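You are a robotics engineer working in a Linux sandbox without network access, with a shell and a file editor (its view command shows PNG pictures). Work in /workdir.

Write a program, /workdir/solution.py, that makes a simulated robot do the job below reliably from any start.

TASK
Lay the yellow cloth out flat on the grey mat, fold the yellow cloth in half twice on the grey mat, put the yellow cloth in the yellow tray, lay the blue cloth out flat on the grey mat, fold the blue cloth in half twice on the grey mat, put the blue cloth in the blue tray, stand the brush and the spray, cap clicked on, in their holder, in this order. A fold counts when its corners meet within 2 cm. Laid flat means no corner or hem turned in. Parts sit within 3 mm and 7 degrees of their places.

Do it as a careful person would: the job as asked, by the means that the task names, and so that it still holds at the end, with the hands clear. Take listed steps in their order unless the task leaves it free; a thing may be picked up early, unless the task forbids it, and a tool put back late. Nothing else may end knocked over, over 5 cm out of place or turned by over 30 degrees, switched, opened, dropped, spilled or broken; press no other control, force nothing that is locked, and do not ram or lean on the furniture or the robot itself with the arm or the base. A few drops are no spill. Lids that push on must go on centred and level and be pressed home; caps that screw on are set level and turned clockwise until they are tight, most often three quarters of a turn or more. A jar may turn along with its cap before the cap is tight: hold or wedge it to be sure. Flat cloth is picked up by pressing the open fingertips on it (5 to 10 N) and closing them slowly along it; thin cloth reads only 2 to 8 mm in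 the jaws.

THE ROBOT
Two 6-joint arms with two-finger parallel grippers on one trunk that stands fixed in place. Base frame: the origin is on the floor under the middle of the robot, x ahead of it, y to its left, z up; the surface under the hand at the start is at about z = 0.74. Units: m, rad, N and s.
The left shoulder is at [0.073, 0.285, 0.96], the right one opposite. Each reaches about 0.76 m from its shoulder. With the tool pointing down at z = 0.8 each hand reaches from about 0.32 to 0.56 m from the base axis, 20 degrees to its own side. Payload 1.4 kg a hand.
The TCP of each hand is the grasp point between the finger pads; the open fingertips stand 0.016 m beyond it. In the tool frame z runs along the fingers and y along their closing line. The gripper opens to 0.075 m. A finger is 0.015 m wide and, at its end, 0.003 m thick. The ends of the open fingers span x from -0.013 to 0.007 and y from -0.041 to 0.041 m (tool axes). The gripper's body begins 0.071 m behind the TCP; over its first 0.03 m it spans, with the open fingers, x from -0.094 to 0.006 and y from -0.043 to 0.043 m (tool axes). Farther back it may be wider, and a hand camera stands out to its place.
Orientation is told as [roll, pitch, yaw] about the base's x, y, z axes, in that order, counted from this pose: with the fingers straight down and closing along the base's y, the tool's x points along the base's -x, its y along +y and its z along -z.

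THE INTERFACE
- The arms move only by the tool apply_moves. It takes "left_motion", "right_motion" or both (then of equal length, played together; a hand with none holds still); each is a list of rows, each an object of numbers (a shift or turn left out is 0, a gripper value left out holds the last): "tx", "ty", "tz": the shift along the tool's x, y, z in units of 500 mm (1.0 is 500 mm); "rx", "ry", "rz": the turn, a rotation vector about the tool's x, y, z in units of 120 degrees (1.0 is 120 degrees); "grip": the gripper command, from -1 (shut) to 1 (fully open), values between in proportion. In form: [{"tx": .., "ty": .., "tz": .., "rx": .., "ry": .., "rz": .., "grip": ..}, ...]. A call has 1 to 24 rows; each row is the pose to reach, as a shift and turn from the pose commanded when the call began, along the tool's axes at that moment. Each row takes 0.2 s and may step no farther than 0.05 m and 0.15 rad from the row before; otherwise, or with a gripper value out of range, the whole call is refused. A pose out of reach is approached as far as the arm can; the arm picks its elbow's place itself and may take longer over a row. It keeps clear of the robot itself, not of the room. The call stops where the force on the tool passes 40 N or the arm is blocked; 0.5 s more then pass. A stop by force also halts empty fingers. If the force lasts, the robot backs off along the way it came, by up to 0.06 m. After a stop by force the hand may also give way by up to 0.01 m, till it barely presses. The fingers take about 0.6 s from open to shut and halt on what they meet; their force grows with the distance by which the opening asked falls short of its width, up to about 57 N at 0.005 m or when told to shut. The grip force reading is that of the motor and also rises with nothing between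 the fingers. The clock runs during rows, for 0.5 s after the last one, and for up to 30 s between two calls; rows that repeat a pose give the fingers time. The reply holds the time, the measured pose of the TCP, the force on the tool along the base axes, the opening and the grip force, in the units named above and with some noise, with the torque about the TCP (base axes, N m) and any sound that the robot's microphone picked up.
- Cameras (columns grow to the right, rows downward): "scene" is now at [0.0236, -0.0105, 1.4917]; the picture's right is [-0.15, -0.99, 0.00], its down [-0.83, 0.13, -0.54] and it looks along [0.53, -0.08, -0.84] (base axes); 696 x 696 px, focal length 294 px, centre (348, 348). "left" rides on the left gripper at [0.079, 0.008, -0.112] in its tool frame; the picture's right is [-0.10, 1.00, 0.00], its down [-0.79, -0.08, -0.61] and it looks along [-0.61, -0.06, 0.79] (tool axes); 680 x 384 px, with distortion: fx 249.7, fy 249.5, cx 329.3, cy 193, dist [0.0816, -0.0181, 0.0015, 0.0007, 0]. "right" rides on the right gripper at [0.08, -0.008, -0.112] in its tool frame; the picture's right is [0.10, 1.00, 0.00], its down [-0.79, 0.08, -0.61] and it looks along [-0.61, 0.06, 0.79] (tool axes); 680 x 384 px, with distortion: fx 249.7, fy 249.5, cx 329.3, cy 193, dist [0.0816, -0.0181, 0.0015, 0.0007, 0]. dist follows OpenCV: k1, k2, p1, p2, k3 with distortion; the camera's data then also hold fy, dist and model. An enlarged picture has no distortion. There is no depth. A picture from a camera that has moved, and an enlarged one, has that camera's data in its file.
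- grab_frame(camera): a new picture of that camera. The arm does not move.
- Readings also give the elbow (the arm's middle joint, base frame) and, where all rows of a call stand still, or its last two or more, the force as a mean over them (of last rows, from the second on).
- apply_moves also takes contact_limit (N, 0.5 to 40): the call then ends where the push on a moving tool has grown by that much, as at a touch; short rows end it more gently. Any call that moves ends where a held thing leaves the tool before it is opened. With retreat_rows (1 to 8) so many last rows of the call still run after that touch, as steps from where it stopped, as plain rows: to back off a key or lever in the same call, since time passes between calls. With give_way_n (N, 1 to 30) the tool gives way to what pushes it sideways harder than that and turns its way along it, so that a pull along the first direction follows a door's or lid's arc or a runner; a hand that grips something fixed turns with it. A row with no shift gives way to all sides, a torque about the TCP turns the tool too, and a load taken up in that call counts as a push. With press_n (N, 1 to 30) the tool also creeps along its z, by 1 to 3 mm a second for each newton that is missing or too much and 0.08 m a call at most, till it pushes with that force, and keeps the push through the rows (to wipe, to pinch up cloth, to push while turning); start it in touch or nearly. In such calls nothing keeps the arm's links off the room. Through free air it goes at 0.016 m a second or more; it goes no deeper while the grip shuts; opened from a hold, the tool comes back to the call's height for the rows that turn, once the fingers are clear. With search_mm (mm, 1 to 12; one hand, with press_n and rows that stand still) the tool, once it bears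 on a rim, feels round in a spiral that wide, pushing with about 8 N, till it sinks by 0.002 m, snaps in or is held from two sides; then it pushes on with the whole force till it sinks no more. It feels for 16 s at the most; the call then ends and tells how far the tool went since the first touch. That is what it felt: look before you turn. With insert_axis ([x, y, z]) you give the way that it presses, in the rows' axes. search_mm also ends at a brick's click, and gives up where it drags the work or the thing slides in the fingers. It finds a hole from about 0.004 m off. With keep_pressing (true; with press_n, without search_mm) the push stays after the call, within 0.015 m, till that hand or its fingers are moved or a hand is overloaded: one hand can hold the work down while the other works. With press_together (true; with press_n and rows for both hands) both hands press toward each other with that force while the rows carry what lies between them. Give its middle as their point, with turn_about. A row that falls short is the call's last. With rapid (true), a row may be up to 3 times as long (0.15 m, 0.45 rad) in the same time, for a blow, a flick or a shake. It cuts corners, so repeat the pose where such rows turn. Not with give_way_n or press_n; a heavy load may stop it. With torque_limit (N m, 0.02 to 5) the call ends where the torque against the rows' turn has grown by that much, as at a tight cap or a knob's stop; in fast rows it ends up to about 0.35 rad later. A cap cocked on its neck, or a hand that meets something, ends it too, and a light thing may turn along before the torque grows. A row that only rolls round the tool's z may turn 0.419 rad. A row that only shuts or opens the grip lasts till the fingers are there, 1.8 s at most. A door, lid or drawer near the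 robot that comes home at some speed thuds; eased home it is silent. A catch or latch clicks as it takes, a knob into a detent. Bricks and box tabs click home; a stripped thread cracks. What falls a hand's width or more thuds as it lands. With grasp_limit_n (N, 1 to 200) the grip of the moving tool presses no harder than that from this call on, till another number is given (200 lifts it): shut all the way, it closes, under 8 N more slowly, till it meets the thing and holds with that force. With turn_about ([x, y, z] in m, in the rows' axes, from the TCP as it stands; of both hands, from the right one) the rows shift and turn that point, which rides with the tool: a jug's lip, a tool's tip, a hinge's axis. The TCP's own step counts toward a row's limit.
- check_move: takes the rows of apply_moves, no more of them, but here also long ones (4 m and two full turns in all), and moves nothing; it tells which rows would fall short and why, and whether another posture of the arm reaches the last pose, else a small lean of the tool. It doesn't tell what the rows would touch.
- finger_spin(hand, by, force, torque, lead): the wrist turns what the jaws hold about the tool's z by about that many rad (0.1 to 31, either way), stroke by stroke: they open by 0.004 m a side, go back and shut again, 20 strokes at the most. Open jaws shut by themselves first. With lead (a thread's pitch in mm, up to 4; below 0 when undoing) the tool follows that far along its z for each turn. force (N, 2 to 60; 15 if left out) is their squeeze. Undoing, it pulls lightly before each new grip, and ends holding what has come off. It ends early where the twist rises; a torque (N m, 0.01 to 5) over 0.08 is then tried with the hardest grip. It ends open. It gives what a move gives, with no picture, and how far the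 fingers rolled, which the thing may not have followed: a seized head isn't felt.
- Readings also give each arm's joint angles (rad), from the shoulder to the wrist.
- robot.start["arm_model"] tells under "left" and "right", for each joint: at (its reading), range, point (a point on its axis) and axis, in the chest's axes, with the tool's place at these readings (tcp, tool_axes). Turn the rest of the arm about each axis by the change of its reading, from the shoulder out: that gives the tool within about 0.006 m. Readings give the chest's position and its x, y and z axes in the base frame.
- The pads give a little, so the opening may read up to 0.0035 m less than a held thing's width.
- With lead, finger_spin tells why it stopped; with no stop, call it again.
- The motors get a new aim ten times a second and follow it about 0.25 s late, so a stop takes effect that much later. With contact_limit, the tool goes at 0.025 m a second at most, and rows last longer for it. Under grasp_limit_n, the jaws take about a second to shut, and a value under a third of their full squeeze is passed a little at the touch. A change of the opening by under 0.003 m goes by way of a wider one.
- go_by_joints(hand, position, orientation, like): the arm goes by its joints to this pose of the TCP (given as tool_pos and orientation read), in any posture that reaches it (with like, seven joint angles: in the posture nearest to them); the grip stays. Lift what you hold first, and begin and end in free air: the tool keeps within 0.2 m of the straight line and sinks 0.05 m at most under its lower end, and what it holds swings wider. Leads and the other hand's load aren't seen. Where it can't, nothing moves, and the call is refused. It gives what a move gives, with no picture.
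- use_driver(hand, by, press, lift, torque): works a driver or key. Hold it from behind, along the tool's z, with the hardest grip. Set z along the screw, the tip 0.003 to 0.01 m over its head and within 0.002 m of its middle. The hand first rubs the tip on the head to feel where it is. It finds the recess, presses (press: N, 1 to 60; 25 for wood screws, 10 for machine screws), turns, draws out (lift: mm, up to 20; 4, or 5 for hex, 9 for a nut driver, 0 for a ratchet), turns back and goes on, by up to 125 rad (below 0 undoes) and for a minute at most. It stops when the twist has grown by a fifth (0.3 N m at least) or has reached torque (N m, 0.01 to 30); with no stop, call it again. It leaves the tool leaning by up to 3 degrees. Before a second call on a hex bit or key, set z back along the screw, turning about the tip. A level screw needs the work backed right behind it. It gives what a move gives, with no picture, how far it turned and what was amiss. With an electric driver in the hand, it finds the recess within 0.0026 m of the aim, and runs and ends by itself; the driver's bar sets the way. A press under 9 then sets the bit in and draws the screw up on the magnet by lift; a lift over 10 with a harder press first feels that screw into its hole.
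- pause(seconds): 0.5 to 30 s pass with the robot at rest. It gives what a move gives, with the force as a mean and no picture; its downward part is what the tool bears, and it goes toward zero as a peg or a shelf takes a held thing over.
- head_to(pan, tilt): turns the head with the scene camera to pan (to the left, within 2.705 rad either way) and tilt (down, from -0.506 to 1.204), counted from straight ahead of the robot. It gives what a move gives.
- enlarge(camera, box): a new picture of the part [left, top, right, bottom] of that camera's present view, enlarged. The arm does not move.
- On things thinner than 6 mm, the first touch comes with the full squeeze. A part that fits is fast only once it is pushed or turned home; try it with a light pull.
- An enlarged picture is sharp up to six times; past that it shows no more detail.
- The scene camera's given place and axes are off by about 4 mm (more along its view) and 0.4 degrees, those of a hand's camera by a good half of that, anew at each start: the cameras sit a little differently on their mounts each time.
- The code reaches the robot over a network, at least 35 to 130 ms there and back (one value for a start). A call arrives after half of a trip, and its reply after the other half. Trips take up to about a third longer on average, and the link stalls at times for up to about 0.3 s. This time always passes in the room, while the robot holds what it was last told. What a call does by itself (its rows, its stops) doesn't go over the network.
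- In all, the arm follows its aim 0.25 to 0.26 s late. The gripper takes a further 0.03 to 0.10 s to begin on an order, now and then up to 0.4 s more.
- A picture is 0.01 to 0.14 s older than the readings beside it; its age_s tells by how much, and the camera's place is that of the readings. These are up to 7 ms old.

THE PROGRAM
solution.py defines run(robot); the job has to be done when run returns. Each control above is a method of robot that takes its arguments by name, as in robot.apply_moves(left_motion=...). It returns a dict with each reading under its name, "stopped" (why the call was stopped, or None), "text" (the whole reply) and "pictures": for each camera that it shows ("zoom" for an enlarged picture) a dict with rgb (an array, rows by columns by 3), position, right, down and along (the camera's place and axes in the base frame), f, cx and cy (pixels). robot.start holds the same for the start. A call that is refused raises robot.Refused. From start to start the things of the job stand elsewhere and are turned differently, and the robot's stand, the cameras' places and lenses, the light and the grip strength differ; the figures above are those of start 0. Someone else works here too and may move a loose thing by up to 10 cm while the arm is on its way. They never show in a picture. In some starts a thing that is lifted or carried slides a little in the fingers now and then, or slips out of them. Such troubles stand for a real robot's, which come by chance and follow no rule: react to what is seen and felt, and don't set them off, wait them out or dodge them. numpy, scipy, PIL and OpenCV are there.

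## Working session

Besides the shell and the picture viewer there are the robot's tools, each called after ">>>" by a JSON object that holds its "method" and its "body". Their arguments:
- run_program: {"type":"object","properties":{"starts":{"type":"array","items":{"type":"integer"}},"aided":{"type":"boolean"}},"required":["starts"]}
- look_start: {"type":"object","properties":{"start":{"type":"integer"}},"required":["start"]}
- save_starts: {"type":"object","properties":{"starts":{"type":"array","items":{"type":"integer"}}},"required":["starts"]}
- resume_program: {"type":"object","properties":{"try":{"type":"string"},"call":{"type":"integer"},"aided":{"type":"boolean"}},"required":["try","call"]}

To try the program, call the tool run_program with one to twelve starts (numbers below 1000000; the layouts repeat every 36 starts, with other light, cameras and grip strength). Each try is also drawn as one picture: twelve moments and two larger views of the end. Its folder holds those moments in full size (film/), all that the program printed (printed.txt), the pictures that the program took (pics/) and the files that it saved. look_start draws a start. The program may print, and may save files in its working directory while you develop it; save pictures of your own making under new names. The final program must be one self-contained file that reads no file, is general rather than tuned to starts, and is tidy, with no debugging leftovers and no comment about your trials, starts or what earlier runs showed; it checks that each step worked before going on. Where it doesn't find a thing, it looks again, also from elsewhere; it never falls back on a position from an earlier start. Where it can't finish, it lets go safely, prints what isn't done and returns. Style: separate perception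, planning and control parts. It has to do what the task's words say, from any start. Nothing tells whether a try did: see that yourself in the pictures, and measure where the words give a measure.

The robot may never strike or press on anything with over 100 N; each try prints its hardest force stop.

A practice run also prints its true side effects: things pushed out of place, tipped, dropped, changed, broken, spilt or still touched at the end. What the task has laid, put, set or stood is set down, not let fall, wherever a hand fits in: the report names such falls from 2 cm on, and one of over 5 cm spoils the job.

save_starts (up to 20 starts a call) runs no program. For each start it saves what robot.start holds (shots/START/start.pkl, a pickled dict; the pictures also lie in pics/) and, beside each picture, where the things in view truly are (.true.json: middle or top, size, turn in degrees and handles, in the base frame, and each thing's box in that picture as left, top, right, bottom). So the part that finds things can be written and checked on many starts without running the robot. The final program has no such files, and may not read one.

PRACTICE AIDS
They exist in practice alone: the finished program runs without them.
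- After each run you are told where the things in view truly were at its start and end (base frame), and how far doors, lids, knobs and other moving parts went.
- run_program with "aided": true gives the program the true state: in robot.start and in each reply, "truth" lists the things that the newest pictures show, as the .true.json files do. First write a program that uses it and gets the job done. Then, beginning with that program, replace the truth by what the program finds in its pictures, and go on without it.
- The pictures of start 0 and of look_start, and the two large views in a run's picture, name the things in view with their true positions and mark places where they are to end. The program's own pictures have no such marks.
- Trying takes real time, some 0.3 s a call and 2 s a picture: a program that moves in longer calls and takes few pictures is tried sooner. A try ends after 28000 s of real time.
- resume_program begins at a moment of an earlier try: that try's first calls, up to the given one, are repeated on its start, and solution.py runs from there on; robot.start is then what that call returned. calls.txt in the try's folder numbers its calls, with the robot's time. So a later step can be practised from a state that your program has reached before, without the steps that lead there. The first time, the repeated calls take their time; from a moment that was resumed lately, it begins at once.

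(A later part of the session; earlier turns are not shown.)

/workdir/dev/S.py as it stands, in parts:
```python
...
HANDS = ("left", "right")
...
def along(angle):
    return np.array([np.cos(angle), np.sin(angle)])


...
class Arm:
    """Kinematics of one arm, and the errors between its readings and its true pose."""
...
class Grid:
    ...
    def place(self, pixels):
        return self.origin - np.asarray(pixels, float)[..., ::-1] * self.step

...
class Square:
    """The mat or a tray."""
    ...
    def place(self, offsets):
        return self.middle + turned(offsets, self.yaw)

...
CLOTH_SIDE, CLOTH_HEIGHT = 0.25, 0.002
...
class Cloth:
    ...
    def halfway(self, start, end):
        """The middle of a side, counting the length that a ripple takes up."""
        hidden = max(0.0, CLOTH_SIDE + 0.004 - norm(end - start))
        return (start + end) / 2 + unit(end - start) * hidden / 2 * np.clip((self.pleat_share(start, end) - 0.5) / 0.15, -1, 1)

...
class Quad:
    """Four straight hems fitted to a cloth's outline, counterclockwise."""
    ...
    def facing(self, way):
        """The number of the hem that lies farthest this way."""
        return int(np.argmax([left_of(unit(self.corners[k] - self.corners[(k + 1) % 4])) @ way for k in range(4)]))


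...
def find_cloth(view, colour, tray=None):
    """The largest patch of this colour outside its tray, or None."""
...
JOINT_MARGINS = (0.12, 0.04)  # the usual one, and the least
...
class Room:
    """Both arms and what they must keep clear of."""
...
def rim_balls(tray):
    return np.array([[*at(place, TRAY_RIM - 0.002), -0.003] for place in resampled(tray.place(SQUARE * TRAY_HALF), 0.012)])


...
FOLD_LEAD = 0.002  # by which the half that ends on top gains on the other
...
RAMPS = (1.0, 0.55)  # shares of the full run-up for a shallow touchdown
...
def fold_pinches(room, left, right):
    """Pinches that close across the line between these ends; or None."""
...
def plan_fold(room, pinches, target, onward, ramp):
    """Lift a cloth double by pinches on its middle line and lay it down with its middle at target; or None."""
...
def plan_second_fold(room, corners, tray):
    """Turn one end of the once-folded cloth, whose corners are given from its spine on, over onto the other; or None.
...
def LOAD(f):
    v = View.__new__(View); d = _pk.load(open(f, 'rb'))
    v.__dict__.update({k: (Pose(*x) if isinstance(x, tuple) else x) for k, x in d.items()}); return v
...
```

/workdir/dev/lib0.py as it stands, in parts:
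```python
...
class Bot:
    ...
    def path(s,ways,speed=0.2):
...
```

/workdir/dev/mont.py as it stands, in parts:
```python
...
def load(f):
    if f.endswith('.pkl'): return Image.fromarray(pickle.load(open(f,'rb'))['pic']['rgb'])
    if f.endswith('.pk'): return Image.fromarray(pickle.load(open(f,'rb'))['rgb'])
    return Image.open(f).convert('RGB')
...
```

```bash
cd /workdir && cat src/70_clothhands.py src/40_plan.py
```

```text
# ----------------------------------------------------------------------------
# Control: pinching, carrying and smoothing cloth
# ----------------------------------------------------------------------------

class ClothHands(Hands):
    """Carries out the plans for a cloth. Each ends with the hands parked, and tells whether the cloth was handled."""

    EMPTY = 0.0005  # the most that jaws read which have shut on nothing
    JAMMED = 0.0073  # the least that jaws read which have shut on the edge of one layer and missed the other
    SMOOTHING, PINCHING, GATHERING = 4.0, 7.0, 11.0  # how hard the fingertips press
    SHUT, OPEN = np.linspace(1, 0, 10)[1:], np.linspace(0, 1, 9)[1:]
    SWEEP, TOP = 0.014, 0.02
    SQUEEZE = 50.0

    def __init__(self, motion, cameras, room, colour, undisturbed):
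        super().__init__(motion, cameras, room)
        self.colour, self.undisturbed = colour, undisturbed

    def reach(self, pinches, share=1.0):
        """Whether the hands have got above these pinches, so far open, with the cloth still lying as it was seen."""
        return self.approach({hand: pinch.pose(0.04, share * pinch.opening) for hand, pinch in pinches.items()},
                             {hand: share * pinch.opening for hand, pinch in pinches.items()}) and self.undisturbed()

    def land(self, poses, force):
        above = {hand: pose.moved(0.008 * UP) for hand, pose in poses.items()}
        self.motion.move(by_hand([above]), speed=0.15)
        self.motion.settle(above, reach=0.002, turn=0.008, tries=2)
        leads = self.motion.press(poses, force)
        DBG(' landed', force, STATE(self.motion, poses), 'miss', [((self.motion.pose(h).tip - p.tip)[:2] * 1e3).round(1).tolist() for h, p in poses.items()])
        return leads

    def pressed_pose(self, hand, pose, lead):
        return self.motion.arms[hand].reading_for(pose).led(lead)

    def stroke(self, pinches, leads, floor, shares):
        """Take the pressed jaws through these shares of their opening. The hand trembles, so that the rows keep their pace."""
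        step, rows = shares[1] - shares[0], {hand: [] for hand in pinches}
        for (hand, pinch), (k, share) in itertools.product(pinches.items(), enumerate(shares)):
            pose = self.pressed_pose(hand, pinch.pose(floor, pinch.opening * np.clip(share + step / 2, 0, 1)), leads[hand])
            shift = 0.001 * (k % 2) * along(pinch.yaw) - np.sign(step) * min(0.007, 0.0035 * (k + 1)) * pinch.drift
            rows[hand].append((pose.moved(np.r_[shift, 0.0]), pinch.opening * share))
        self.motion.play(rows, persist=True, grasp_limit_n=FREE_GRIP)

    def holds(self, hand):
        return self.motion.width(hand) > self.EMPTY

    def squeeze(self, hands):
        """Tighten jaws that have halted on a loose pleat."""
        loose = [hand for hand in hands if self.motion.squeeze(hand) < 0.7 * self.SQUEEZE and self.holds(hand)]
        if loose:
            self.motion.grip(dict.fromkeys(loose, 0.0), grasp_limit_n=self.SQUEEZE)
            DBG(' squeezed', STATE(self.motion, hands))

    def pinch(self, pinches, floor=0.001):
        """Whether each hand has got hold of the cloth. One that has not smooths it out again, and tries harder and wider."""
        missed, leads, (first, *_) = pinches, {}, pinches.values()
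        force = self.GATHERING if first.anchor else self.SMOOTHING if first.opening == SKIM_OPENING else self.PINCHING
        for more, least in ((0.0, 0.037), (3.0, NARROW_OPENING), (8.0, NARROW_OPENING)):
            leads.update(self.land({hand: pinch.pose(floor) for hand, pinch in missed.items()}, force + more))
            SNAP(self, missed, 'landed')
            self.stroke(missed, leads, floor, self.SHUT)
            DBG(' closed', STATE(self.motion, missed))
            self.squeeze(missed)
            SNAP(self, missed, 'closed')
            missed = {hand: replace(pinch, opening=max(pinch.opening, least)) for hand, pinch in missed.items()
                      if not self.holds(hand) or pinch.anchor and not more and self.motion.width(hand) > self.JAMMED}
            if not missed:
                return True
            self.stroke(missed if more < 8.0 else pinches, leads, floor, self.OPEN)
        return False

    def carry(self, way, speed):
        self.motion.move(by_hand(way), speed=speed, persist=True)
        DBG(' carried', STATE(self.motion, way[0]))

    def gap(self):
        return norm(self.motion.pose("left").tip - self.motion.pose("right").tip)

    def let_go(self, poses, opening):
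        self.motion.settle(poses, reach=0.004, turn=0.05, tries=1)
        SNAP(self, poses, 'down')
        self.motion.grip(dict.fromkeys(poses, opening))

    def spread(self, pinches, onward):
        """Set the held hem down, sweeping back so that it points outward, and open the jaws along the table."""
        motion, ahead, back = self.motion, np.r_[onward, 0.0], self.SWEEP + 0.009
        down = {hand: pinch.pose(0.001, 0.0).moved(-back * ahead) for hand, pinch in pinches.items()}
        top = {hand: pose.moved(self.TOP * UP + self.SWEEP * ahead) for hand, pose in down.items()}
        self.carry([{hand: pose.moved(0.006 * UP) for hand, pose in top.items()}], 0.12)
        motion.settle(top, reach=0.003, turn=0.015, tries=2)
        SNAP(self, pinches, 'top')
        low = {hand: pose.moved(0.004 * UP) for hand, pose in down.items()}
        motion.move({hand: [pose.moved(-0.006 * ahead)] for hand, pose in low.items()}, speed=0.05, persist=True,
                    leads={hand: Pose(motion.lead(hand).p * UP, motion.lead(hand).R) for hand in pinches})
        motion.settle(low, reach=0.005, turn=0.012, tries=1)
        leads = {hand: Pose(lead.p + ahead * (0.005 - lead.p @ ahead), lead.R)
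                 for hand, lead in motion.press(down, self.SMOOTHING).items()}
        DBG(' pressed', STATE(motion, pinches))
        SNAP(self, pinches, 'pressed')
        rows = {hand: [(self.pressed_pose(hand, pinch.pose(0.001, pinch.opening * np.clip((k - 1) / 8, 0, 1)), leads[hand])
                        .moved(-back * ahead * max(0.0, 1 - (k + 1) / 4)), pinch.opening * np.clip((k - 2) / 8, 0, 1))
                       for k in range(11)] for hand, pinch in pinches.items()}
        if motion.play(rows, persist=True):
            motion.move(by_hand([top]), speed=0.05, openings=dict.fromkeys(pinches, 0.025), persist=True)
        DBG(' spread', STATE(motion, pinches), [round(1e3 * (p.pose(0.001).tip - motion.pose(h).tip) @ ahead) for h, p in pinches.items()])
        SNAP(self, pinches, 'spread')

    def taut_gap(self, plan):
        """Take the hands apart till the cloth holds them back. Returns the gap between them."""
        gap = plan.grasp.gap
        while gap < min(plan.grasp.widest, self.gap()) and all(map(self.holds, HANDS)):
            way = plain_way_down(self.room, plan, gap + 3 * TAUT)
            if not way:
                break
            self.carry(way[:1], 0.15)
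            gap += 2 * TAUT
        return min(gap + 0.004, self.gap() - 0.002)

    def hang(self, plan):
        held = self.reach(plan.pinches) and self.pinch(plan.pinches)
        if held:
            self.carry(plan.way, 0.18)
            gaps = np.linspace(self.taut_gap(plan), plan.grasp.gap, 3)
            DBG(' gap', gaps.round(3))
            AIR(self)
            way, pinches = next(filter(None, (plan_laying(self.room, plan, gap) for gap in gaps)))
            self.carry(way, 0.16)
            if pinches:
                self.spread(pinches, plan.onward)
            else:
                self.let_go(way[-1], 0.025)
        self.withdraw(plan.pinches)
        return held

    def wipe(self, pinches, floor=0.001):
        """Set the shut fingertips on the cloth and open them along it."""
        reached = self.reach(pinches, 0.0)
        if reached:
            leads = self.land({hand: pinch.pose(floor, 0.0) for hand, pinch in pinches.items()}, self.SMOOTHING)
            SNAP(self, pinches, 'unwiped')
            self.stroke(pinches, leads, floor, self.OPEN)
            DBG(' wiped', STATE(self.motion, pinches), [p.place.round(3) for p in pinches.values()])
            SNAP(self, pinches, 'wiped')
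        self.withdraw(pinches)
        return reached

    def withdraw(self, hands):
        self.park(hands, 0.05)
        for hand in hands:
            self.unsnag(hand)

    def unsnag(self, hand):
        """Strip the cloth off a fingertip of a parked hand, if it has caught on one."""
        other, = set(HANDS) - {hand}
        for _ in range(5):
            if not hangs_from(self.cameras.whole(hand), self.colour, self.motion.pose(hand).tip):
                return
            DBG(' SNAGGED', hand)
            plan = self.room.plan(plan_unsnag, hand)
            if plan:
                self.carry(plan.way, 0.15)
                if self.approach({other: plan.pinches[other].pose(0.05)}, {other: 0.02}):
                    self.land({other: plan.pinches[other].pose(0.001)}, 2 * self.PINCHING)
                SNAP(self, HANDS, 'unsnag')
                self.carry([{hand: plan.pinches[hand].pose(0.17).moved(np.r_[0.03 * plan.onward, 0.0])}], 0.1)
                SNAP(self, HANDS, 'unsnag')
                self.park(HANDS, 0.05)
        raise Failed(f"the {self.colour} cloth is caught on the {hand} hand")

    def drag(self, plan, speed=0.15, floor=0.001):
        held = self.reach(plan.pinches) and self.pinch(plan.pinches, floor)
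        if held:
            self.carry(plan.way, speed)
            self.let_go(plan.way[-1], 0.025)
        self.withdraw(plan.pinches)
        return held

    def fold(self, plan, floor=0.001):
        held = self.reach(plan.pinches) and self.pinch(plan.pinches, floor)
        if held:
            *down, clear, beyond = plan.way
            self.carry(down, 0.11)
            self.let_go(down[-1], 0.018)
            self.carry([clear], 0.06)
            self.motion.settle(clear, reach=0.003, turn=0.05, tries=1)
            self.carry([beyond], 0.06)
            SNAP(self, plan.pinches, 'free')
        self.withdraw(plan.pinches)
        return held

    def push(self, poses, shifts):
        """Press the fingertips on the cloth at these poses, take them on by these shifts, and lift them."""
        motion, rows, count = self.motion, {}, 4 + int(max(map(norm, shifts.values())) / 0.008)
        self.land(poses, self.SMOOTHING)
        SNAP(self, poses, 'unpushed')
        for hand, pose in poses.items():
            arm, shift, start = motion.arms[hand], np.r_[shifts[hand], 0.0], motion.command[hand]
            end = arm.overcoming(arm.reading_for(pose), arm.reading_for(pose.moved(shift)))
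            end = end.led(arm.give(pose, self.SMOOTHING * (0.8 * unit(shift) - 1.5 * UP))) if shift.any() else start
            rows[hand] = [(start.towards(end, min(1.0, (k + 1) / count)), motion.opening[hand]) for k in range(count + 1)]
        motion.play(rows, persist=True)
        DBG(' slid', STATE(motion, poses), [((motion.pose(h).tip - p.tip)[:2] * 1e3).round().tolist() for h, p in poses.items()], [(d * 1e3).round().tolist() for d in shifts.values()])
        SNAP(self, poses, 'pushed')
        motion.move({hand: [motion.pose(hand).moved(0.012 * UP)] for hand in poses}, speed=0.1, persist=True)

    def slide(self, plan):
        reached = self.reach(plan.pinches)
        if reached:
            self.push({hand: pinch.pose(0.001) for hand, pinch in plan.pinches.items()}, plan.shifts)
        self.withdraw(plan.pinches)
        return reached
# ----------------------------------------------------------------------------
# Planning: the room, and hand poses in it
# ----------------------------------------------------------------------------

JOINT_MARGINS = (0.12, 0.04)  # the usual one, and the least
ARM_GAP, ROOM_GAP = 0.02, 0.012
AIR_GAP = 0.032  # between hands that carry the cloth
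MOST_LEAN, MOST_ROLL = 0.7, 0.62
PINCH_OPENING, NARROW_OPENING = 0.05, 0.042
SKIM_OPENING = 0.032  # of a pinch that takes the top layer alone


class Room:
    """Both arms and what they must keep clear of."""

    PLATE = np.array([0.203, 0.447, 0.008])  # the plate under the arms: front edge, half width, half thickness
    PLATE_HEIGHT, ARM_FOOT = 0.88, 0.07
    LEFT_LIMIT = 0.475  # of the work space, from the mat's middle

    def __init__(self, arms, mat):
        self.arms, self.mat = arms, mat
        self.things, self.trays = {}, {}
        self.joint_margin = JOINT_MARGINS[0]

    def plan(self, planner, *arguments):
        """What a planner finds in this room, if need be with the joints close to their ends."""
        for self.joint_margin in JOINT_MARGINS:
            plan = planner(self, *arguments)
            if plan:
                break
        self.joint_margin = JOINT_MARGINS[0]
        return plan

    def gap(self, hand, pose, opening=PINCH_OPENING, ignore=()):
        """The least room between this arm and anything but the other arm."""
        arm = self.arms[hand]
        balls = arm.balls(pose, opening)
        x, y, z, radius = balls.T
        beyond = np.maximum(np.c_[x, abs(y), abs(z - self.PLATE_HEIGHT)] - self.PLATE, 0)
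        foot = np.hypot(np.hypot(x - arm.base[0], y - arm.base[1]), np.maximum(z - 1.0, 0)) - self.ARM_FOOT
        gaps = [(np.linalg.norm(beyond, axis=1) - radius).min(), (foot - radius).min(),
                (self.mat.middle[1] + self.LEFT_LIMIT - y - radius).min(),
                (z - radius - TABLE)[len(FINGER_BALLS):].min()]
        low = balls[z - radius < TABLE + 0.12]
        return min(gaps + [clearance(low, thing) for name, thing in self.things.items() if name not in ignore and len(low)])

    def allows(self, hand, *poses, least=ROOM_GAP, **options):
        return all(self.arms[hand].margin(pose) > self.joint_margin and self.gap(hand, pose, **options) > least
                   for pose in poses)

    def arm_balls(self, hand, pose, opening=PINCH_OPENING):
        """The arm where it truly is, and where the robot takes it to be."""
        arm = self.arms[hand]
        both = np.array([arm.balls(pose, opening), arm.balls(arm.reading_for(pose), opening)])
        both[:, len(FINGER_BALLS) + len(HAND_BALLS):, 3] += 0.007
        return both

    def apart(self, poses, least=ARM_GAP):
        return len(poses) < 2 or min(map(clearance, *(self.arm_balls(hand, poses[hand]) for hand in HANDS))) > least

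    def swing_is_free(self, starts, ends):
        """Whether the arms can turn their joints evenly from these poses to those."""
        joints = {hand: np.linspace(self.arms[hand].joints(starts[hand]), self.arms[hand].joints(ends[hand]), 14)
                  for hand in ends}
        for k in range(12, 0, -1):
            poses = {hand: self.arms[hand].chain(joints[hand][k])[0] for hand in ends}
            if not self.apart(poses, 0.01) or any(self.gap(hand, pose) < 0.006 for hand, pose in poses.items()):
                return False
        return True

    def way_in(self, poses):
        """Poses to pass between the parking places and these, or None."""
        parked = {hand: parking_pose(hand) for hand in poses}
        if self.swing_is_free(parked, poses):
            return []
        for rise, aside, ahead in itertools.product((0.07, 0.14, 0.2), (0.0, 0.05), (0.0, 0.05)):
            via = {hand: self.raised(hand, pose, [ahead, SIDE[hand] * aside, rise]) for hand, pose in poses.items()}
            if all(via.values()) and self.swing_is_free(via, poses) and self.swing_is_free(parked, via):
                return [via]
        return None

    def raised(self, hand, pose, shift, **options):
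        """The fingertips shifted so, with the hand tilted outward as far as the arm needs; or None."""
        outward = unit(pose.p[:2] - self.arms[hand].base[:2])
        poses = (tip_pose(pose.tip + shift, tilted(tilt * outward) @ pose.R) for tilt in np.arange(0, 0.9, 0.05))
        return next((pose for pose in poses if self.allows(hand, pose, **options)), None)


def rim_balls(tray):
    return np.array([[*at(place, TRAY_RIM - 0.002), -0.003] for place in resampled(tray.place(SQUARE * TRAY_HALF), 0.012)])


def column_balls(place, radius, height):
    return np.array([[*at(place, z), radius] for z in np.arange(height - radius / 2, 0, -radius)])


def parking_pose(hand):
    return Pose(np.array([0.33, 0.29 if hand == "left" else -0.34, 1.14]), tool_axes(0.0, 0.75))


def tilted(tilt):
    """The turn that makes downward fingers point toward tilt, by the angle that is its length."""
    return rot(np.r_[-left_of(tilt), 0.0])


@dataclass
class Pinch:
    """Where and how a hand sets its open fingertips on the table."""
    place: np.ndarray
    yaw: float
    lean: float
    opening: float = PINCH_OPENING
    anchor: float = 0.0  # 1 or -1: the finger on that side of the tool's y stays put as the jaws close
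    roll: float = 0.0  # lifts the finger on the tool's +y side

    def pose(self, height=0.0, width=None):
        """The hand's pose, so high above the table, when the jaws have closed to this width."""
        width = self.opening if width is None else width
        place = self.place + (self.opening - width) / 2 * self.drift
        axes = rot(np.r_[self.roll * along(self.yaw), 0.0]) @ tool_axes(self.yaw, self.lean)
        return tip_pose(at(place, height + 0.005 * abs(np.sin(self.lean)) + width / 2 * abs(np.sin(self.roll))), axes)

    @property
    def drift(self):
        """The way that the hand goes as the jaws close."""
        return self.anchor * left_of(along(self.yaw))


@dataclass
class Hold:
    """Where a hand holds cloth in the air; tilt is the level direction of its fingers, times the angle."""
    point: np.ndarray
    yaw: float
    tilt: np.ndarray

    def pose(self):
        return tip_pose(self.point, tilted(self.tilt) @ tool_axes(self.yaw))


def azimuth(room, hand, place):
    return heading(place[:2] - room.arms[hand].base[:2])


def own_turn(room, hand, place, yaw):
    """The same direction, counted within half a turn of the arm's own."""
    return azimuth(room, hand, place) + wrap(yaw - azimuth(room, hand, place))


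def reachable_hold(room, hand, point, yaw, tilt=(0.0, 0.0)):
    """The hold nearest to the wished one that the arm can take, or None."""
    bearing = azimuth(room, hand, point)
    yaw = float(np.clip(yaw, bearing - 1.8, bearing + 1.8))
    for more in sorted(np.arange(-0.6, 1.3, 0.1), key=abs):
        hold = Hold(point, yaw, np.asarray(tilt) + more * along(bearing))
        if room.allows(hand, hold.pose()):
            return hold
    return None


def pair_of_holds(room, points, yaws, tilts):
    """Holds for both hands near the wished tilts, but leaning apart as far as it takes; or None."""
    line = unit(points["left"][:2] - points["right"][:2])
    spreads = [spread * line for spread in np.arange(0.0, 0.9, 0.15)] + [np.array([0.0, spread]) for spread in (0.2, 0.4, 0.6)]
    for spread, outward in sorted(itertools.product(spreads, (0.0, 0.3, 0.6)), key=lambda pair: norm(np.r_[pair])):
        holds = {}
        for hand in HANDS:
            tilt = tilts[hand] - SIDE[hand] * spread + outward * along(azimuth(room, hand, points[hand]))
            tilt = (tilt @ line) * line + np.clip(tilt @ left_of(line), -MOST_ROLL, MOST_ROLL) * left_of(line)
            holds[hand] = reachable_hold(room, hand, points[hand], yaws[hand], tilt)
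        if all(holds.values()) and room.apart({hand: hold.pose() for hand, hold in holds.items()}, AIR_GAP):
            return holds
        if not all(holds.values()) and not spread.any():
            break
    return None


def leaning_pinches(room, hand, places, yaw, **options):
    """For each lean at which the hand can set its fingertips down at all these places, those pinches; best first."""
    leans = sorted(np.arange(-0.4, MOST_LEAN + 0.01, 0.1), key=lambda lean: abs(lean - 0.12))
    rows = ([Pinch(place, own_turn(room, hand, places[0], yaw), lean, **options) for place in places] for lean in leans)
    return [row for row in rows if room.allows(hand, *(pinch.pose() for pinch in row), row[-1].pose(0.04))]


def pinch_place(cloth, target, yaw, opening=PINCH_OPENING, inset=0.002):
    """The place nearest to the target at which both fingertips stand on the cloth, or None."""
    places = Grid(target, 0.05, 0.002).points()[..., :2].reshape(-1, 2)
    feet = turned(SQUARE * [0.005, opening / 2 + 0.002], yaw)
    places = places[cloth.grid.look_up(cloth.depth, places[:, None] + feet).min(1) >= inset]
    return places[np.linalg.norm(places - target, axis=1).argmin()] if len(places) else None


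def pinch_options(room, hand, cloth, target, yaws, yaw_cost, opening=PINCH_OPENING):
    """The pinches near a point of the cloth that the hand can take, each with its cost, the cheapest first."""
    options = []
    for yaw in yaws:
        place = pinch_place(cloth, target, yaw, opening)
        for pinch, in [] if place is None else leaning_pinches(room, hand, [place], yaw, opening=opening):
            options.append((yaw_cost(pinch.yaw) + 2 * (pinch.lean - 0.1) ** 2 + 20 * norm(place - target), pinch))
    return sorted(options, key=lambda option: option[0])


def pair_of_pinches(room, options, most=40):
    """The cheapest pair among both hands' options that the arms can get to, and its cost; or None."""
    balls = {hand: [room.arm_balls(hand, pinch.pose(), pinch.opening) for _, pinch in options[hand][:most]] for hand in HANDS}
    pairs = sorted(itertools.product(*(range(len(balls[hand])) for hand in HANDS)),
                   key=lambda pair: options["left"][pair[0]][0] + options["right"][pair[1]][0])
    apart = ((left, right) for left, right in pairs
             if all(clearance(*both) > ARM_GAP for both in zip(balls["left"][left], balls["right"][right])))
    for left, right in itertools.islice(apart, 6):
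        chosen = {"left": options["left"][left], "right": options["right"][right]}
        if room.way_in({hand: pinch.pose(0.04) for hand, (_, pinch) in chosen.items()}) is not None:
            return sum(cost for cost, _ in chosen.values()), {hand: pinch for hand, (_, pinch) in chosen.items()}
    return None
```

```bash
cd /workdir && cat build.py && python3 build.py dev/e37.py && cat dev/e37.py && cat > /tmp/t2.py <<'EOF'
import sys,pickle; sys.path.insert(0,'/workdir/dev')
from t_feas import *
d=pickle.load(open('/workdir/cal/121.pk','rb'))
mat=Square(*d['mat']); room=Room({h:Arm(h) for h in HANDS},mat)
for h in HANDS: room.arms[h].errors=d[h]
tray=Square(mat.place([0.142,0.272]),0.0)
room.things['t']=rim_balls(tray)
for f in ('d024_hang','d030_hang','d034_hang'):
  v=LOAD(f'/workdir/runs/071_start121/{f}.pk')
  cloth=find_cloth(v,'yellow',tray) or find_cloth(v,'blue'); quad=Quad(cloth)
  for room.joint_margin in JOINT_MARGINS:
    far_left, near_left, near_right, far_right = np.roll(quad.corners, -quad.facing(np.array([0.0, 1.0])), 0)
    ends=np.array([cloth.halfway(near_left, far_left), cloth.halfway(near_right, far_right)]) - [FOLD_LEAD, 0.0]
    pinches = fold_pinches(room, *ends)
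    print(f,ends.round(3).tolist(),pinches and [p.lean for p in pinches.values()])
    targets = room.mat.place(list(itertools.product(np.arange(-0.09, 0.1, 0.03), (-0.028, 0.0, 0.028))))
    strip = np.array([[1, -2], [1, 2], [-1, 2], [-1, -2]]) * CLOTH_SIDE / 3.7
    for t in targets:
      if 0.37<t[0]<0.48:
        s=plan_second_fold(room,t+strip,tray)
        print('   ',t.round(3),s and round(s[0],2), pinches and [bool(plan_fold(room,pinches,t,along(0.0),r)) for r in RAMPS])
EOF
python3 /tmp/t2.py; grep -n "SEEN\|STATE" runs/071_start121/log.txt | head -40
```

```text
"""build.py [experiment.py] | build.py final : concatenates src/ into solution.py (and dev/S.py for offline use)."""
import glob,sys,re
src=''.join(open(f).read() for f in sorted(glob.glob('/workdir/src/*.py')))
dbg=open('/workdir/dev/dbg.py').read()
open('/workdir/dev/S.py','w').write(src+dbg)
if len(sys.argv)>1 and sys.argv[1]=='final':
    out=''.join(l for l in src.splitlines(True) if not re.match(r'\s*(DBG|SAVE|SNAP|AIR|SIGHT)\(',l) and '#DEV' not in l).rstrip()+'\n'
else:
    out=src+dbg+''.join(open(f).read() for f in sys.argv[1:])
compile(out,'solution.py','exec')
open('/workdir/solution.py','w').write(out)
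LIMIT = 900
def CORNER(job, p, inward, label):
    H = job.hands; h = 'right' if p[1] < 0 else 'left'
    for hh, turn in itertools.product((h, 'left' if h == 'right' else 'right'), (0, -0.5, 0.5, -1.0, 1.0)):
        yaw = heading(inward) + turn
        hold = reachable_hold(job.room, hh, at(p + 0.02 * inward, 0.075), yaw, 0.35 * along(yaw))
        if hold and job.room.way_in({hh: hold.pose()}) is not None and H.approach({hh: hold.pose()}, {hh: 0.075}):
            SAVE('corner_' + label, ZOOM(H, hh, label, (130, 0, 550, 237), (760, 430))); H.park([hh]); break
def DEV_HOOK(job):
    t = job.hands.motion.reply['time_s']
    if job.last == 'fold2' and job.crease is not None:
        way = unit(job.spine + job.crease); CORNER(job, job.quad.corners[np.argmin(job.quad.corners @ way)], way, 'open')
    if t > LIMIT - 80 * (job.state == LOOSE): raise Failed('time')
def run(robot):
    try:
        no = int(_os.getcwd().split('start')[-1].split('_')[0]); order = 'blue yellow items' if no % 2 else 'yellow blue items'
        m, c, room = RESUMED(robot); DBG(order); PHOTOS['after'] = True
        jobs = {cc: ClothJob(m, c, room, cc, s) for cc, s in (('yellow', 1), ('blue', -1))}
        for j in jobs.values(): j.find_tray()
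        items = ItemJob(m, c, room)
        for what in order.split():
            try:
                if m.reply['time_s'] > LIMIT - 150: break
                if what == 'items':
                    for step in (lambda: items.stand_in_holder(BRUSH), items.put_cap_on, lambda: items.stand_in_holder(SPRAY)):
                        try: step(); DBG('STEP OK', NOW(m))
                        except Failed as e: DBG('FAILED', e)
                else:
                    j = jobs[what]; items.look(); j.do(); DBG('DONE', what, NOW(m))
                    way = unit(max((turned(cc, j.tray.yaw) for cc in SQUARE), key=lambda w: w @ (j.tray.middle - room.mat.place([-0.1, 0]))))
                    CORNER(j, j.tray.middle - 0.075 * way, way, 'stowed')
            except Failed as e: DBG('FAILED', e); break
            except Exception:
                import traceback; DBG(traceback.format_exc()); Hands(m, c, room).stand_down(); break
    except Exception:
        import traceback; DBG(traceback.format_exc())
d024_hang [[0.534, 0.231], [0.538, -0.025]] [np.float64(0.19999999999999984), np.float64(0.6999999999999996)]
    [0.449 0.079] 1.5 [True, True]
    [0.449 0.107] 1.05 [True, True]
    [0.449 0.135] 0.95 [True, True]
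    [0.479 0.079] 2.15 [True, True]
    [0.479 0.107] 1.5 [True, True]
    [0.479 0.135] 1.05 [True, True]
d024_hang [[0.534, 0.231], [0.538, -0.025]] [np.float64(0.19999999999999984), np.float64(0.5999999999999998)]
    [0.449 0.079] 1.5 [True, True]
    [0.449 0.107] 1.05 [True, True]
    [0.449 0.135] 0.95 [True, True]
    [0.479 0.079] 2.15 [True, True]
    [0.479 0.107] 1.5 [True, True]
    [0.479 0.135] 0.95 [True, True]
d030_hang [[0.542, 0.228], [0.544, -0.026]] [np.float64(0.19999999999999984), np.float64(0.6999999999999996)]
    [0.449 0.079] 1.5 [True, True]
    [0.449 0.107] 1.05 [True, True]
    [0.449 0.135] 0.95 [True, True]
    [0.479 0.079] 2.15 [True, True]
    [0.479 0.107] 1.5 [True, True]
    [0.479 0.135] 1.05 [True, True]
d030_hang [[0.542, 0.228], [0.544, -0.026]] [np.float64(0.19999999999999984), np.float64(0.6999999999999996)]
    [0.449 0.079] 1.5 [True, True]
    [0.449 0.107] 1.05 [True, True]
    [0.449 0.135] 0.95 [True, True]
    [0.479 0.079] 2.15 [True, True]
    [0.479 0.107] 1.5 [True, True]
    [0.479 0.135] 0.95 [True, True]
d034_hang [[0.536, 0.227], [0.543, -0.028]] [np.float64(0.19999999999999984), np.float64(0.6999999999999996)]
    [0.449 0.079] 1.5 [True, True]
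    [0.449 0.107] 1.05 [True, True]
    [0.449 0.135] 0.95 [True, True]
    [0.479 0.079] 2.15 [True, True]
    [0.479 0.107] 1.5 [True, True]
    [0.479 0.135] 1.05 [True, True]
d034_hang [[0.536, 0.227], [0.543, -0.028]] [np.float64(0.19999999999999984), np.float64(0.6999999999999996)]
    [0.449 0.079] 1.5 [True, True]
    [0.449 0.107] 1.05 [True, True]
    [0.449 0.135] 0.95 [True, True]
    [0.479 0.079] 2.15 [True, True]
    [0.479 0.107] 1.5 [True, True]
    [0.479 0.135] 0.95 [True, True]
7:SEEN yellow heap d003 A=246 len [160, 207, 128, 161] cgap [30, 27, 22, 11] hgap 25 tips [0.0, 0.0, 0.0, 0.0] over 204 [#39 t=41.2 real=36]
8:STATE 0
14:SEEN yellow drag d005 A=618 len [259, 248, 241, 253] cgap [2, 20, 1, 17] hgap 7 tips [1.0, 0.0, 0.9, 0.0] over 30 [#52 t=60.5 real=54]
15:STATE 0
18:SEEN yellow shift d007 A=633 len [259, 252, 245, 253] cgap [1, 8, 2, 16] hgap 2 tips [1.0, 0.3, 0.8, 0.0] over 11 [#66 t=76.8 real=67]
19:STATE 0
30:SEEN yellow hang d009 A=632 len [257, 249, 251, 252] cgap [1, 7, 1, 17] hgap 5 tips [0.9, 1.0, 0.9, 0.0] over -25 [#85 t=106.8 real=102]
31:STATE 0
34:SEEN yellow corner_wipe d011 A=625 len [251, 246, 251, 257] cgap [7, 1, 13, 1] hgap 6 tips [1.0, 1.0, 0.0, 0.9] over -25 [#95 t=119.5 real=112]
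35:STATE 1
41:SEEN yellow turn d013 A=530 len [255, 205, 252, 213] cgap [14, 1, 6, 6] hgap 4 tips [0.0, 1.0, 0.3, 0.9] over -11 [#109 t=143.0 real=139]
42:STATE 0
45:SEEN yellow corner_wipe d015 A=529 len [250, 206, 254, 214] cgap [10, 1, 6, 5] hgap 4 tips [0.0, 0.9, 0.2, 0.9] over -13 [#121 t=159.5 real=150]
46:STATE 0
57:SEEN yellow hang d017 A=647 len [255, 252, 255, 256] cgap [8, 2, 3, 1] hgap 3 tips [0.0, 1.0, 0.7, 1.0] over -34 [#142 t=190.1 real=183]
58:STATE 1
61:SEEN yellow corner_wipe d019 A=644 len [253, 251, 256, 256] cgap [7, 2, 3, 1] hgap 2 tips [0.2, 1.0, 0.7, 1.0] over -34 [#152 t=203.9 real=196]
62:STATE 1
75:SEEN yellow hang d021 A=644 len [252, 256, 253, 255] cgap [1, 3, 2, 6] hgap 2 tips [1.0, 0.5, 1.0, 0.2] over -24 [#171 t=235.2 real=231]
76:STATE 1
79:SEEN yellow corner_wipe d023 A=642 len [252, 257, 254, 253] cgap [1, 3, 2, 6] hgap 2 tips [1.0, 0.6, 1.0, 0.2] over -24 [#181 t=248.3 real=241]
80:STATE 1
95:SEEN yellow hang d025 A=639 len [255, 255, 256, 247] cgap [7, 1, 3, 2] hgap 7 tips [0.4, 1.0, 0.5, 1.0] over -33 [#202 t=280.9 real=275]
96:STATE 1
110:SEEN yellow hang d027 A=646 len [257, 254, 256, 252] cgap [7, 1, 4, 1] hgap 4 tips [0.2, 0.9, 0.5, 1.0] over -32 [#221 t=311.9 real=317]
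111:STATE 1
114:SEEN yellow corner_wipe d029 A=645 len [255, 253, 256, 254] cgap [9, 1, 4, 2] hgap 4 tips [0.3, 0.9, 0.5, 1.0] over -32 [#231 t=324.8 real=328]
115:STATE 1
130:SEEN yellow hang d031 A=632 len [250, 251, 258, 247] cgap [5, 1, 4, 3] hgap 5 tips [0.3, 1.0, 0.5, 1.0] over -35 [#251 t=357.4 real=365]
131:STATE 1
146:SEEN yellow hang d033 A=641 len [255, 252, 258, 250] cgap [6, 0, 5, 2] hgap 5 tips [0.6, 1.0, 0.4, 1.0] over -31 [#272 t=389.9 real=402]
147:STATE 1
160:SEEN yellow hang d035 A=641 len [255, 253, 257, 250] cgap [7, 0, 4, 2] hgap 6 tips [0.4, 1.0, 0.5, 1.0] over -30 [#294 t=422.1 real=435]
161:STATE 1
175:SEEN yellow hang d037 A=644 len [257, 252, 256, 252] cgap [6, 1, 4, 2] hgap 4 tips [0.4, 1.0, 0.5, 1.0] over -32 [#314 t=454.3 real=470]
176:STATE 1
191:SEEN yellow hang d039 A=637 len [256, 254, 256, 245] cgap [5, 2, 4, 2] hgap 6 tips [0.6, 1.0, 0.5, 1.0] over -32 [#335 t=486.9 real=504]
192:STATE 1
205:SEEN yellow hang d041 A=613 len [230, 256, 255, 252] cgap [0, 3, 3, 9] hgap 6 tips [0.9, 0.6, 1.0, 0.6] over -33 [#356 t=525.2 real=544]
206:STATE 0
```

```bash
cd /workdir && head -8 runs/071_start121/log.txt; sed -n 62,76p runs/071_start121/log.txt | cut -c1-260; cat dev/e39.py; cat src/85_itemjob.py src/90_job.py
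```

```text
left 7 sightings, last err [-0.44 -0.49 -0.1 ] [-1.9  0.  -2.3] True
right 6 sightings, last err [ 0.07 -0.2   0.07] [-0.2  0.5  0.5] True
/workdir/runs/071_start121 Square(middle=array([0.5393, 0.1073]), yaw=0.0) [#34 t=41.2 real=31]
 TRAY yellow [0.142 0.272] -0.0
 TRAY blue [ 0.139 -0.272] -0.0
look {'brush': [0.438, -0.2778, 0.0], 'spray': [0.4097, -0.393, 0.0], 'cap': [0.4092, -0.2267, 0.0]} [#37 t=41.2 real=34]
SEEN yellow heap d003 A=246 len [160, 207, 128, 161] cgap [30, 27, 22, 11] hgap 25 tips [0.0, 0.0, 0.0, 0.0] over 204 [#39 t=41.2 real=36]
STATE 0
STATE 1
 hem [[0.674, -0.02], [0.668, 0.232]] 1.25 inf None
 hem [[0.417, -0.027], [0.674, -0.02]] 1.01 inf None
 hem [[0.668, 0.232], [0.419, 0.224]] 0.58 inf None
 hem [[0.419, 0.224], [0.417, -0.027]] 0.09 0.0 (np.float64(-1.0), 1.0)
 landed 7.0 l [0.451 0.212] z=-0.2 tilt=-0.3 w=49.8 g=0 F=[ 1. -1. 10.] | r [ 0.45  -0.018] z=-1.5 tilt=0.1 w=49.9 g=0 F=[-1. -1.  9.] t=213.1 #156 miss [[-1.2, -1.1], [-1.0, 0.9]]
 closed l [0.45  0.213] z=-0.1 tilt=-0.5 w=2.0 g=54 F=[-0. -1. 10.] | r [ 0.449 -0.019] z=-1.5 tilt=0.1 w=1.7 g=54 F=[ 3.  3. 10.] t=215.7 #157
 carried l [0.747 0.211] z=222.7 tilt=47.2 w=2.0 g=54 F=[-13.   1.  -2.] | r [ 0.746 -0.022] z=221.4 tilt=-46.2 w=1.7 g=54 F=[-12.  -4.   1.] t=219.1 #158
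 gap [0.23  0.231 0.232]
 carried l [0.544 0.209] z=62.0 tilt=0.6 w=2.0 g=54 F=[ 2. -0.  0.] | r [ 0.546 -0.018] z=61.9 tilt=-10.2 w=1.7 g=54 F=[-5. -3.  0.] t=222.2 #159
 carried l [0.478 0.21 ] z=23.7 tilt=0.2 w=2.0 g=54 F=[ 9. -2. -2.] | r [ 0.477 -0.019] z=27.6 tilt=0.0 w=1.7 g=54 F=[4. 2. 0.] t=223.6 #160
 pressed l [0.491 0.21 ] z=0.8 tilt=-0.2 w=2.0 g=54 F=[ 0. -0.  6.] | r [ 0.491 -0.02 ] z=1.7 tilt=-0.1 w=1.7 g=54 F=[-0.  0.  3.] t=227.8 #164
 spread l [0.468 0.211] z=1.7 tilt=2.8 w=50.1 g=0 F=[ 8. -2.  6.] | r [ 0.451 -0.02 ] z=1.8 tilt=-1.0 w=50.1 g=0 F=[5. 2. 3.] t=230.5 #165 [25, 7]
SEEN yellow hang d021 A=644 len [252, 256, 253, 255] cgap [1, 3, 2, 6] hgap 2 tips [1.0, 0.5, 1.0, 0.2] over -24 [#171 t=235.2 real=231]
STATE 1
LIMIT = 800
COUNT = [0]
NO = int(_os.getcwd().split('start')[-1].split('_')[0]) if 'start' in _os.getcwd() else 0
ClothJob.is_flat = lambda self: self.cloth.area > 0.0595 and self.quad.corner_gaps.max() < 0.015 and self.quad.lengths.min() > 0.236 and self.quad.lengths.max() < 0.268 and self.quad.hem_gaps.max() < 0.011
def DEV_HOOK(job):
    global END_HELD, EDGE_ROLL
    t = job.hands.motion.reply['time_s']
    job.hands.PINCHING = 7.0; PHOTOS['keep'] = ()
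    if job.state == QUARTERED: job.state = LOOSE
    if job.state == HALVED:
        k = NO + COUNT[0]; COUNT[0] += 1
        END_HELD = (0.030, 0.036, 0.042)[k % 3]; EDGE_ROLL, job.hands.PINCHING = ((0.03, 7.0), (0.045, 12.0))[k % 2]
        PHOTOS['keep'] = ('closed', 'down', 'free')
        DBG('VARIANT', END_HELD, EDGE_ROLL)
    if t > LIMIT - 90 * (job.state == LOOSE): raise Failed('time')
def SNAP(hands, hs, label):
    if label in PHOTOS['keep']:
        for h in hs: SAVE('snap_' + label, ZOOM(hands, h, label, (150, 10, 530, 225)))
def run(robot):
    try:
        m, c, room = RESUMED(robot)
        jobs = {cc: ClothJob(m, c, room, cc, s) for cc, s in (('yellow', 1), ('blue', -1))}
        for j in jobs.values(): j.find_tray()
        items = ItemJob(m, c, room)
        try:
            j = jobs['blue' if NO // 6 % 2 else 'yellow']; items.look(); j.do()
        except Failed as e: DBG('FAILED', e)
    except Exception:
        import traceback; DBG(traceback.format_exc())
# ----------------------------------------------------------------------------
# The job: brush, cap and spray
# ----------------------------------------------------------------------------

class ItemJob:
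    """Stands the brush and the capped spray in their holder."""

    ATTEMPTS = 6

    def __init__(self, motion, cameras, room):
        self.cameras, self.room, self.hand = cameras, room, ItemHand(motion, cameras, room)
        self.holder, self.bodies, self.view = None, {}, None
        self.misses = Counter()  # how often in a row a thing has not been got home
        self.clicked = False

    def locate(self, view, kind):
        """The thing in its socket or on the spray, or else standing or lying on the table; or None."""
        if self.holder and kind in SOCKETS and stands_in(view, kind, socket_place(self.holder, kind)):
            return Body(kind, socket_seat(self.holder, kind).foot, UP)
        hidden, guesses = np.zeros(view.rgb.shape[:2], np.uint8), [(False, 0.8), (True, 0.8), (False, 0.55), (True, 0.6)]
        if kind is CAP:
            worn = SPRAY in self.bodies and cap_on(view, self.bodies[SPRAY])
            if worn:
                return worn
            for body in self.bodies.values():
                hidden |= hull_mask(view, body.box(0.0))
            guesses = [(False, 0.75), (True, 0.8)]
        if self.misses[kind] % 3 == 2:
            guesses.insert(0, (True, 0.75))
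        return next(filter(None, (find_body(view, kind, hidden, lying=lying, least=least) for lying, least in guesses)), None)

    def note(self, view):
        """Enter the holder and the things that this picture shows, unless they are known already."""
        self.holder = self.holder or find_holder(view)
        for kind in (BRUSH, SPRAY, CAP):
            body = kind not in self.bodies and self.locate(view, kind)
            if body:
                self.bodies[kind] = body

    def look(self):
        """Find what the scene camera shows, and keep the arms clear of it from now on."""
        self.view = self.cameras.scene(self.room.mat.place([[-0.22, -0.1], [0.22, -0.1], [-0.22, -0.64], [0.2, -0.64]]))
        self.bodies = {}
        self.note(self.view)
        self.enter()
        SAVE('items', self.view)
        DBG('look', {k.name: TRUTH(self.hand, b) for k, b in self.bodies.items()}, NOW(self.hand.motion))

    def enter(self):
        things = {kind.name: body.balls() for kind, body in self.bodies.items()}
        things["clutter"] = clutter_balls(self.view, self.room.mat, self.bodies.values())
        things["holder"] = holder_balls(self.holder) if self.holder else []
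        for name in (BRUSH.name, SPRAY.name, CAP.name, "clutter", "holder"):
            self.room.things.pop(name, None)
        self.room.things.update({name: balls for name, balls in things.items() if len(balls)})

    def find(self, *kinds):
        """Look for these things and the holder: from the head, then with the arm aside, then from the hand."""
        self.look()
        for x, y, yaw in ((-0.12, -0.12, 0.5), (-0.1, -0.3, -0.6), (-0.12, -0.48, 0.2)):
            if self.holder and all(kind in self.bodies for kind in kinds):
                break
            point = np.maximum(at(self.room.mat.place([x, y]), 0.26), [0.3, -1.0, 0.0])
            hold = reachable_hold(self.room, ITEM_HAND, point, yaw)
            if hold and self.hand.approach({ITEM_HAND: hold.pose()}, {ITEM_HAND: FULL_OPENING}):
                self.note(self.cameras.scene(self.room.mat.place([0.0, -0.37]), 0.3))
                self.note(self.cameras.whole(ITEM_HAND))
                self.enter()
            self.hand.park([ITEM_HAND])
        missing = [kind.name for kind in kinds if kind not in self.bodies] + ["holder"] * (not self.holder)
        if missing:
            raise Failed("not found: " + ", ".join(missing))
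        return [self.bodies[kind] for kind in kinds]

    def socket_seen(self, kind):
        corners = self.holder.place(SQUARE * (HOLDER_HALF + 0.01))
        view = self.cameras.close_up(ITEM_HAND, [at(corner) for corner in corners])
        holder = find_holder(view, self.holder)
        SAVE('holder', view)
        DBG('  holder', holder and (((holder.middle - self.holder.middle) * 1e3).round(1), round(np.degrees(holder.yaw), 1)))
        return socket_seat(holder or self.holder, kind).foot

    def collar_seen(self):
        spray, view = self.hand.sight(self.bodies[SPRAY])
        DBG('  collar', spray and ((cap_place(view, spray) - spray.foot - CAP_SEAT * UP) * 1e3).round(1))
        return spray and cap_place(view, spray)

    def make_room(self, body):
        """Set the thing aside, or else the nearest other one that is not home."""
        free = [other for other in self.bodies.values() if other.foot[2] < TABLE + 0.001 or not other.stands]
        for other in sorted(free, key=lambda other: (self.misses[other.kind], norm(other.foot - body.foot))):
            plan = plan_setting_aside(self.room, other, self.bodies.values())
            if plan:
                DBG(' aside', other.kind.name, plan.seat.foot, plan.blind)
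                self.hand.transfer(other, plan)
                return
        raise Failed(f"the hand has no way to the {body.kind.name}")

    def bring(self, body, seat, find_place):
        """Take the thing to its seat, or make room for that. Returns whether it is home."""
        plan = plan_transfer(self.room, body, seat)
        home = bool(plan) and self.hand.transfer(body, plan, find_place)
        if not plan:
            self.make_room(body)
        self.misses[body.kind] = 0 if home else self.misses[body.kind] + 1
        return home

    def stand_in_holder(self, kind):
        for attempts_left in range(self.ATTEMPTS, -1, -1):
            body, = self.find(kind)
            if body.stands and norm(body.foot[:2] - socket_place(self.holder, kind)) < 0.003:
                return
            if attempts_left:
                self.bring(body, socket_seat(self.holder, kind), lambda: self.socket_seen(kind))
        raise Failed(f"the {kind.name} does not stand in the holder")

    def put_cap_on(self):
        for attempts_left in range(self.ATTEMPTS, -1, -1):
            spray, cap = self.find(SPRAY, CAP)
            if self.clicked and norm(cap.foot - spray.foot) < COLLAR_TOP + 0.001 and cap.foot[2] > spray.foot[2] + 0.05:
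                return
            if attempts_left and spray.stands:
                self.clicked = self.bring(cap, cap_seat(spray), self.collar_seen)
            elif attempts_left:
                self.make_room(spray)
        raise Failed("the cap is not clicked on the spray")


# ----------------------------------------------------------------------------
# The whole job
# ----------------------------------------------------------------------------

STEPS = ("lay flat, fold twice and stow the yellow cloth", "lay flat, fold twice and stow the blue cloth",
         "stand the brush in the holder", "click the cap on the spray", "stand the spray in the holder")


def do_steps(motion, cameras, room):
    """Work through the steps, yielding after each."""
    items = ItemJob(motion, cameras, room)
    cloths = [ClothJob(motion, cameras, room, colour, side) for colour, side in (("yellow", 1), ("blue", -1))]
    for cloth in cloths:
        cloth.find_tray()
    for cloth in cloths:
        items.look()
        yield cloth.do()
    yield items.stand_in_holder(BRUSH)
    yield items.put_cap_on()
    for kind in (SPRAY, BRUSH):
        items.stand_in_holder(kind)
    yield items.put_cap_on()


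def run(robot):
    motion = Motion(robot)
    cameras, room, done = Cameras(motion), None, 0
    try:
        room = Room(motion.arms, set_up(motion, cameras))
        for _ in do_steps(motion, cameras, room):
            print("Done:", STEPS[done])
            done += 1
    except (Failed, robot.Refused) as reason:
        if room:
            Hands(motion, cameras, room).stand_down()
        print(f"Stopped: {reason}.\nNot done:", "; ".join(STEPS[done:]))
```

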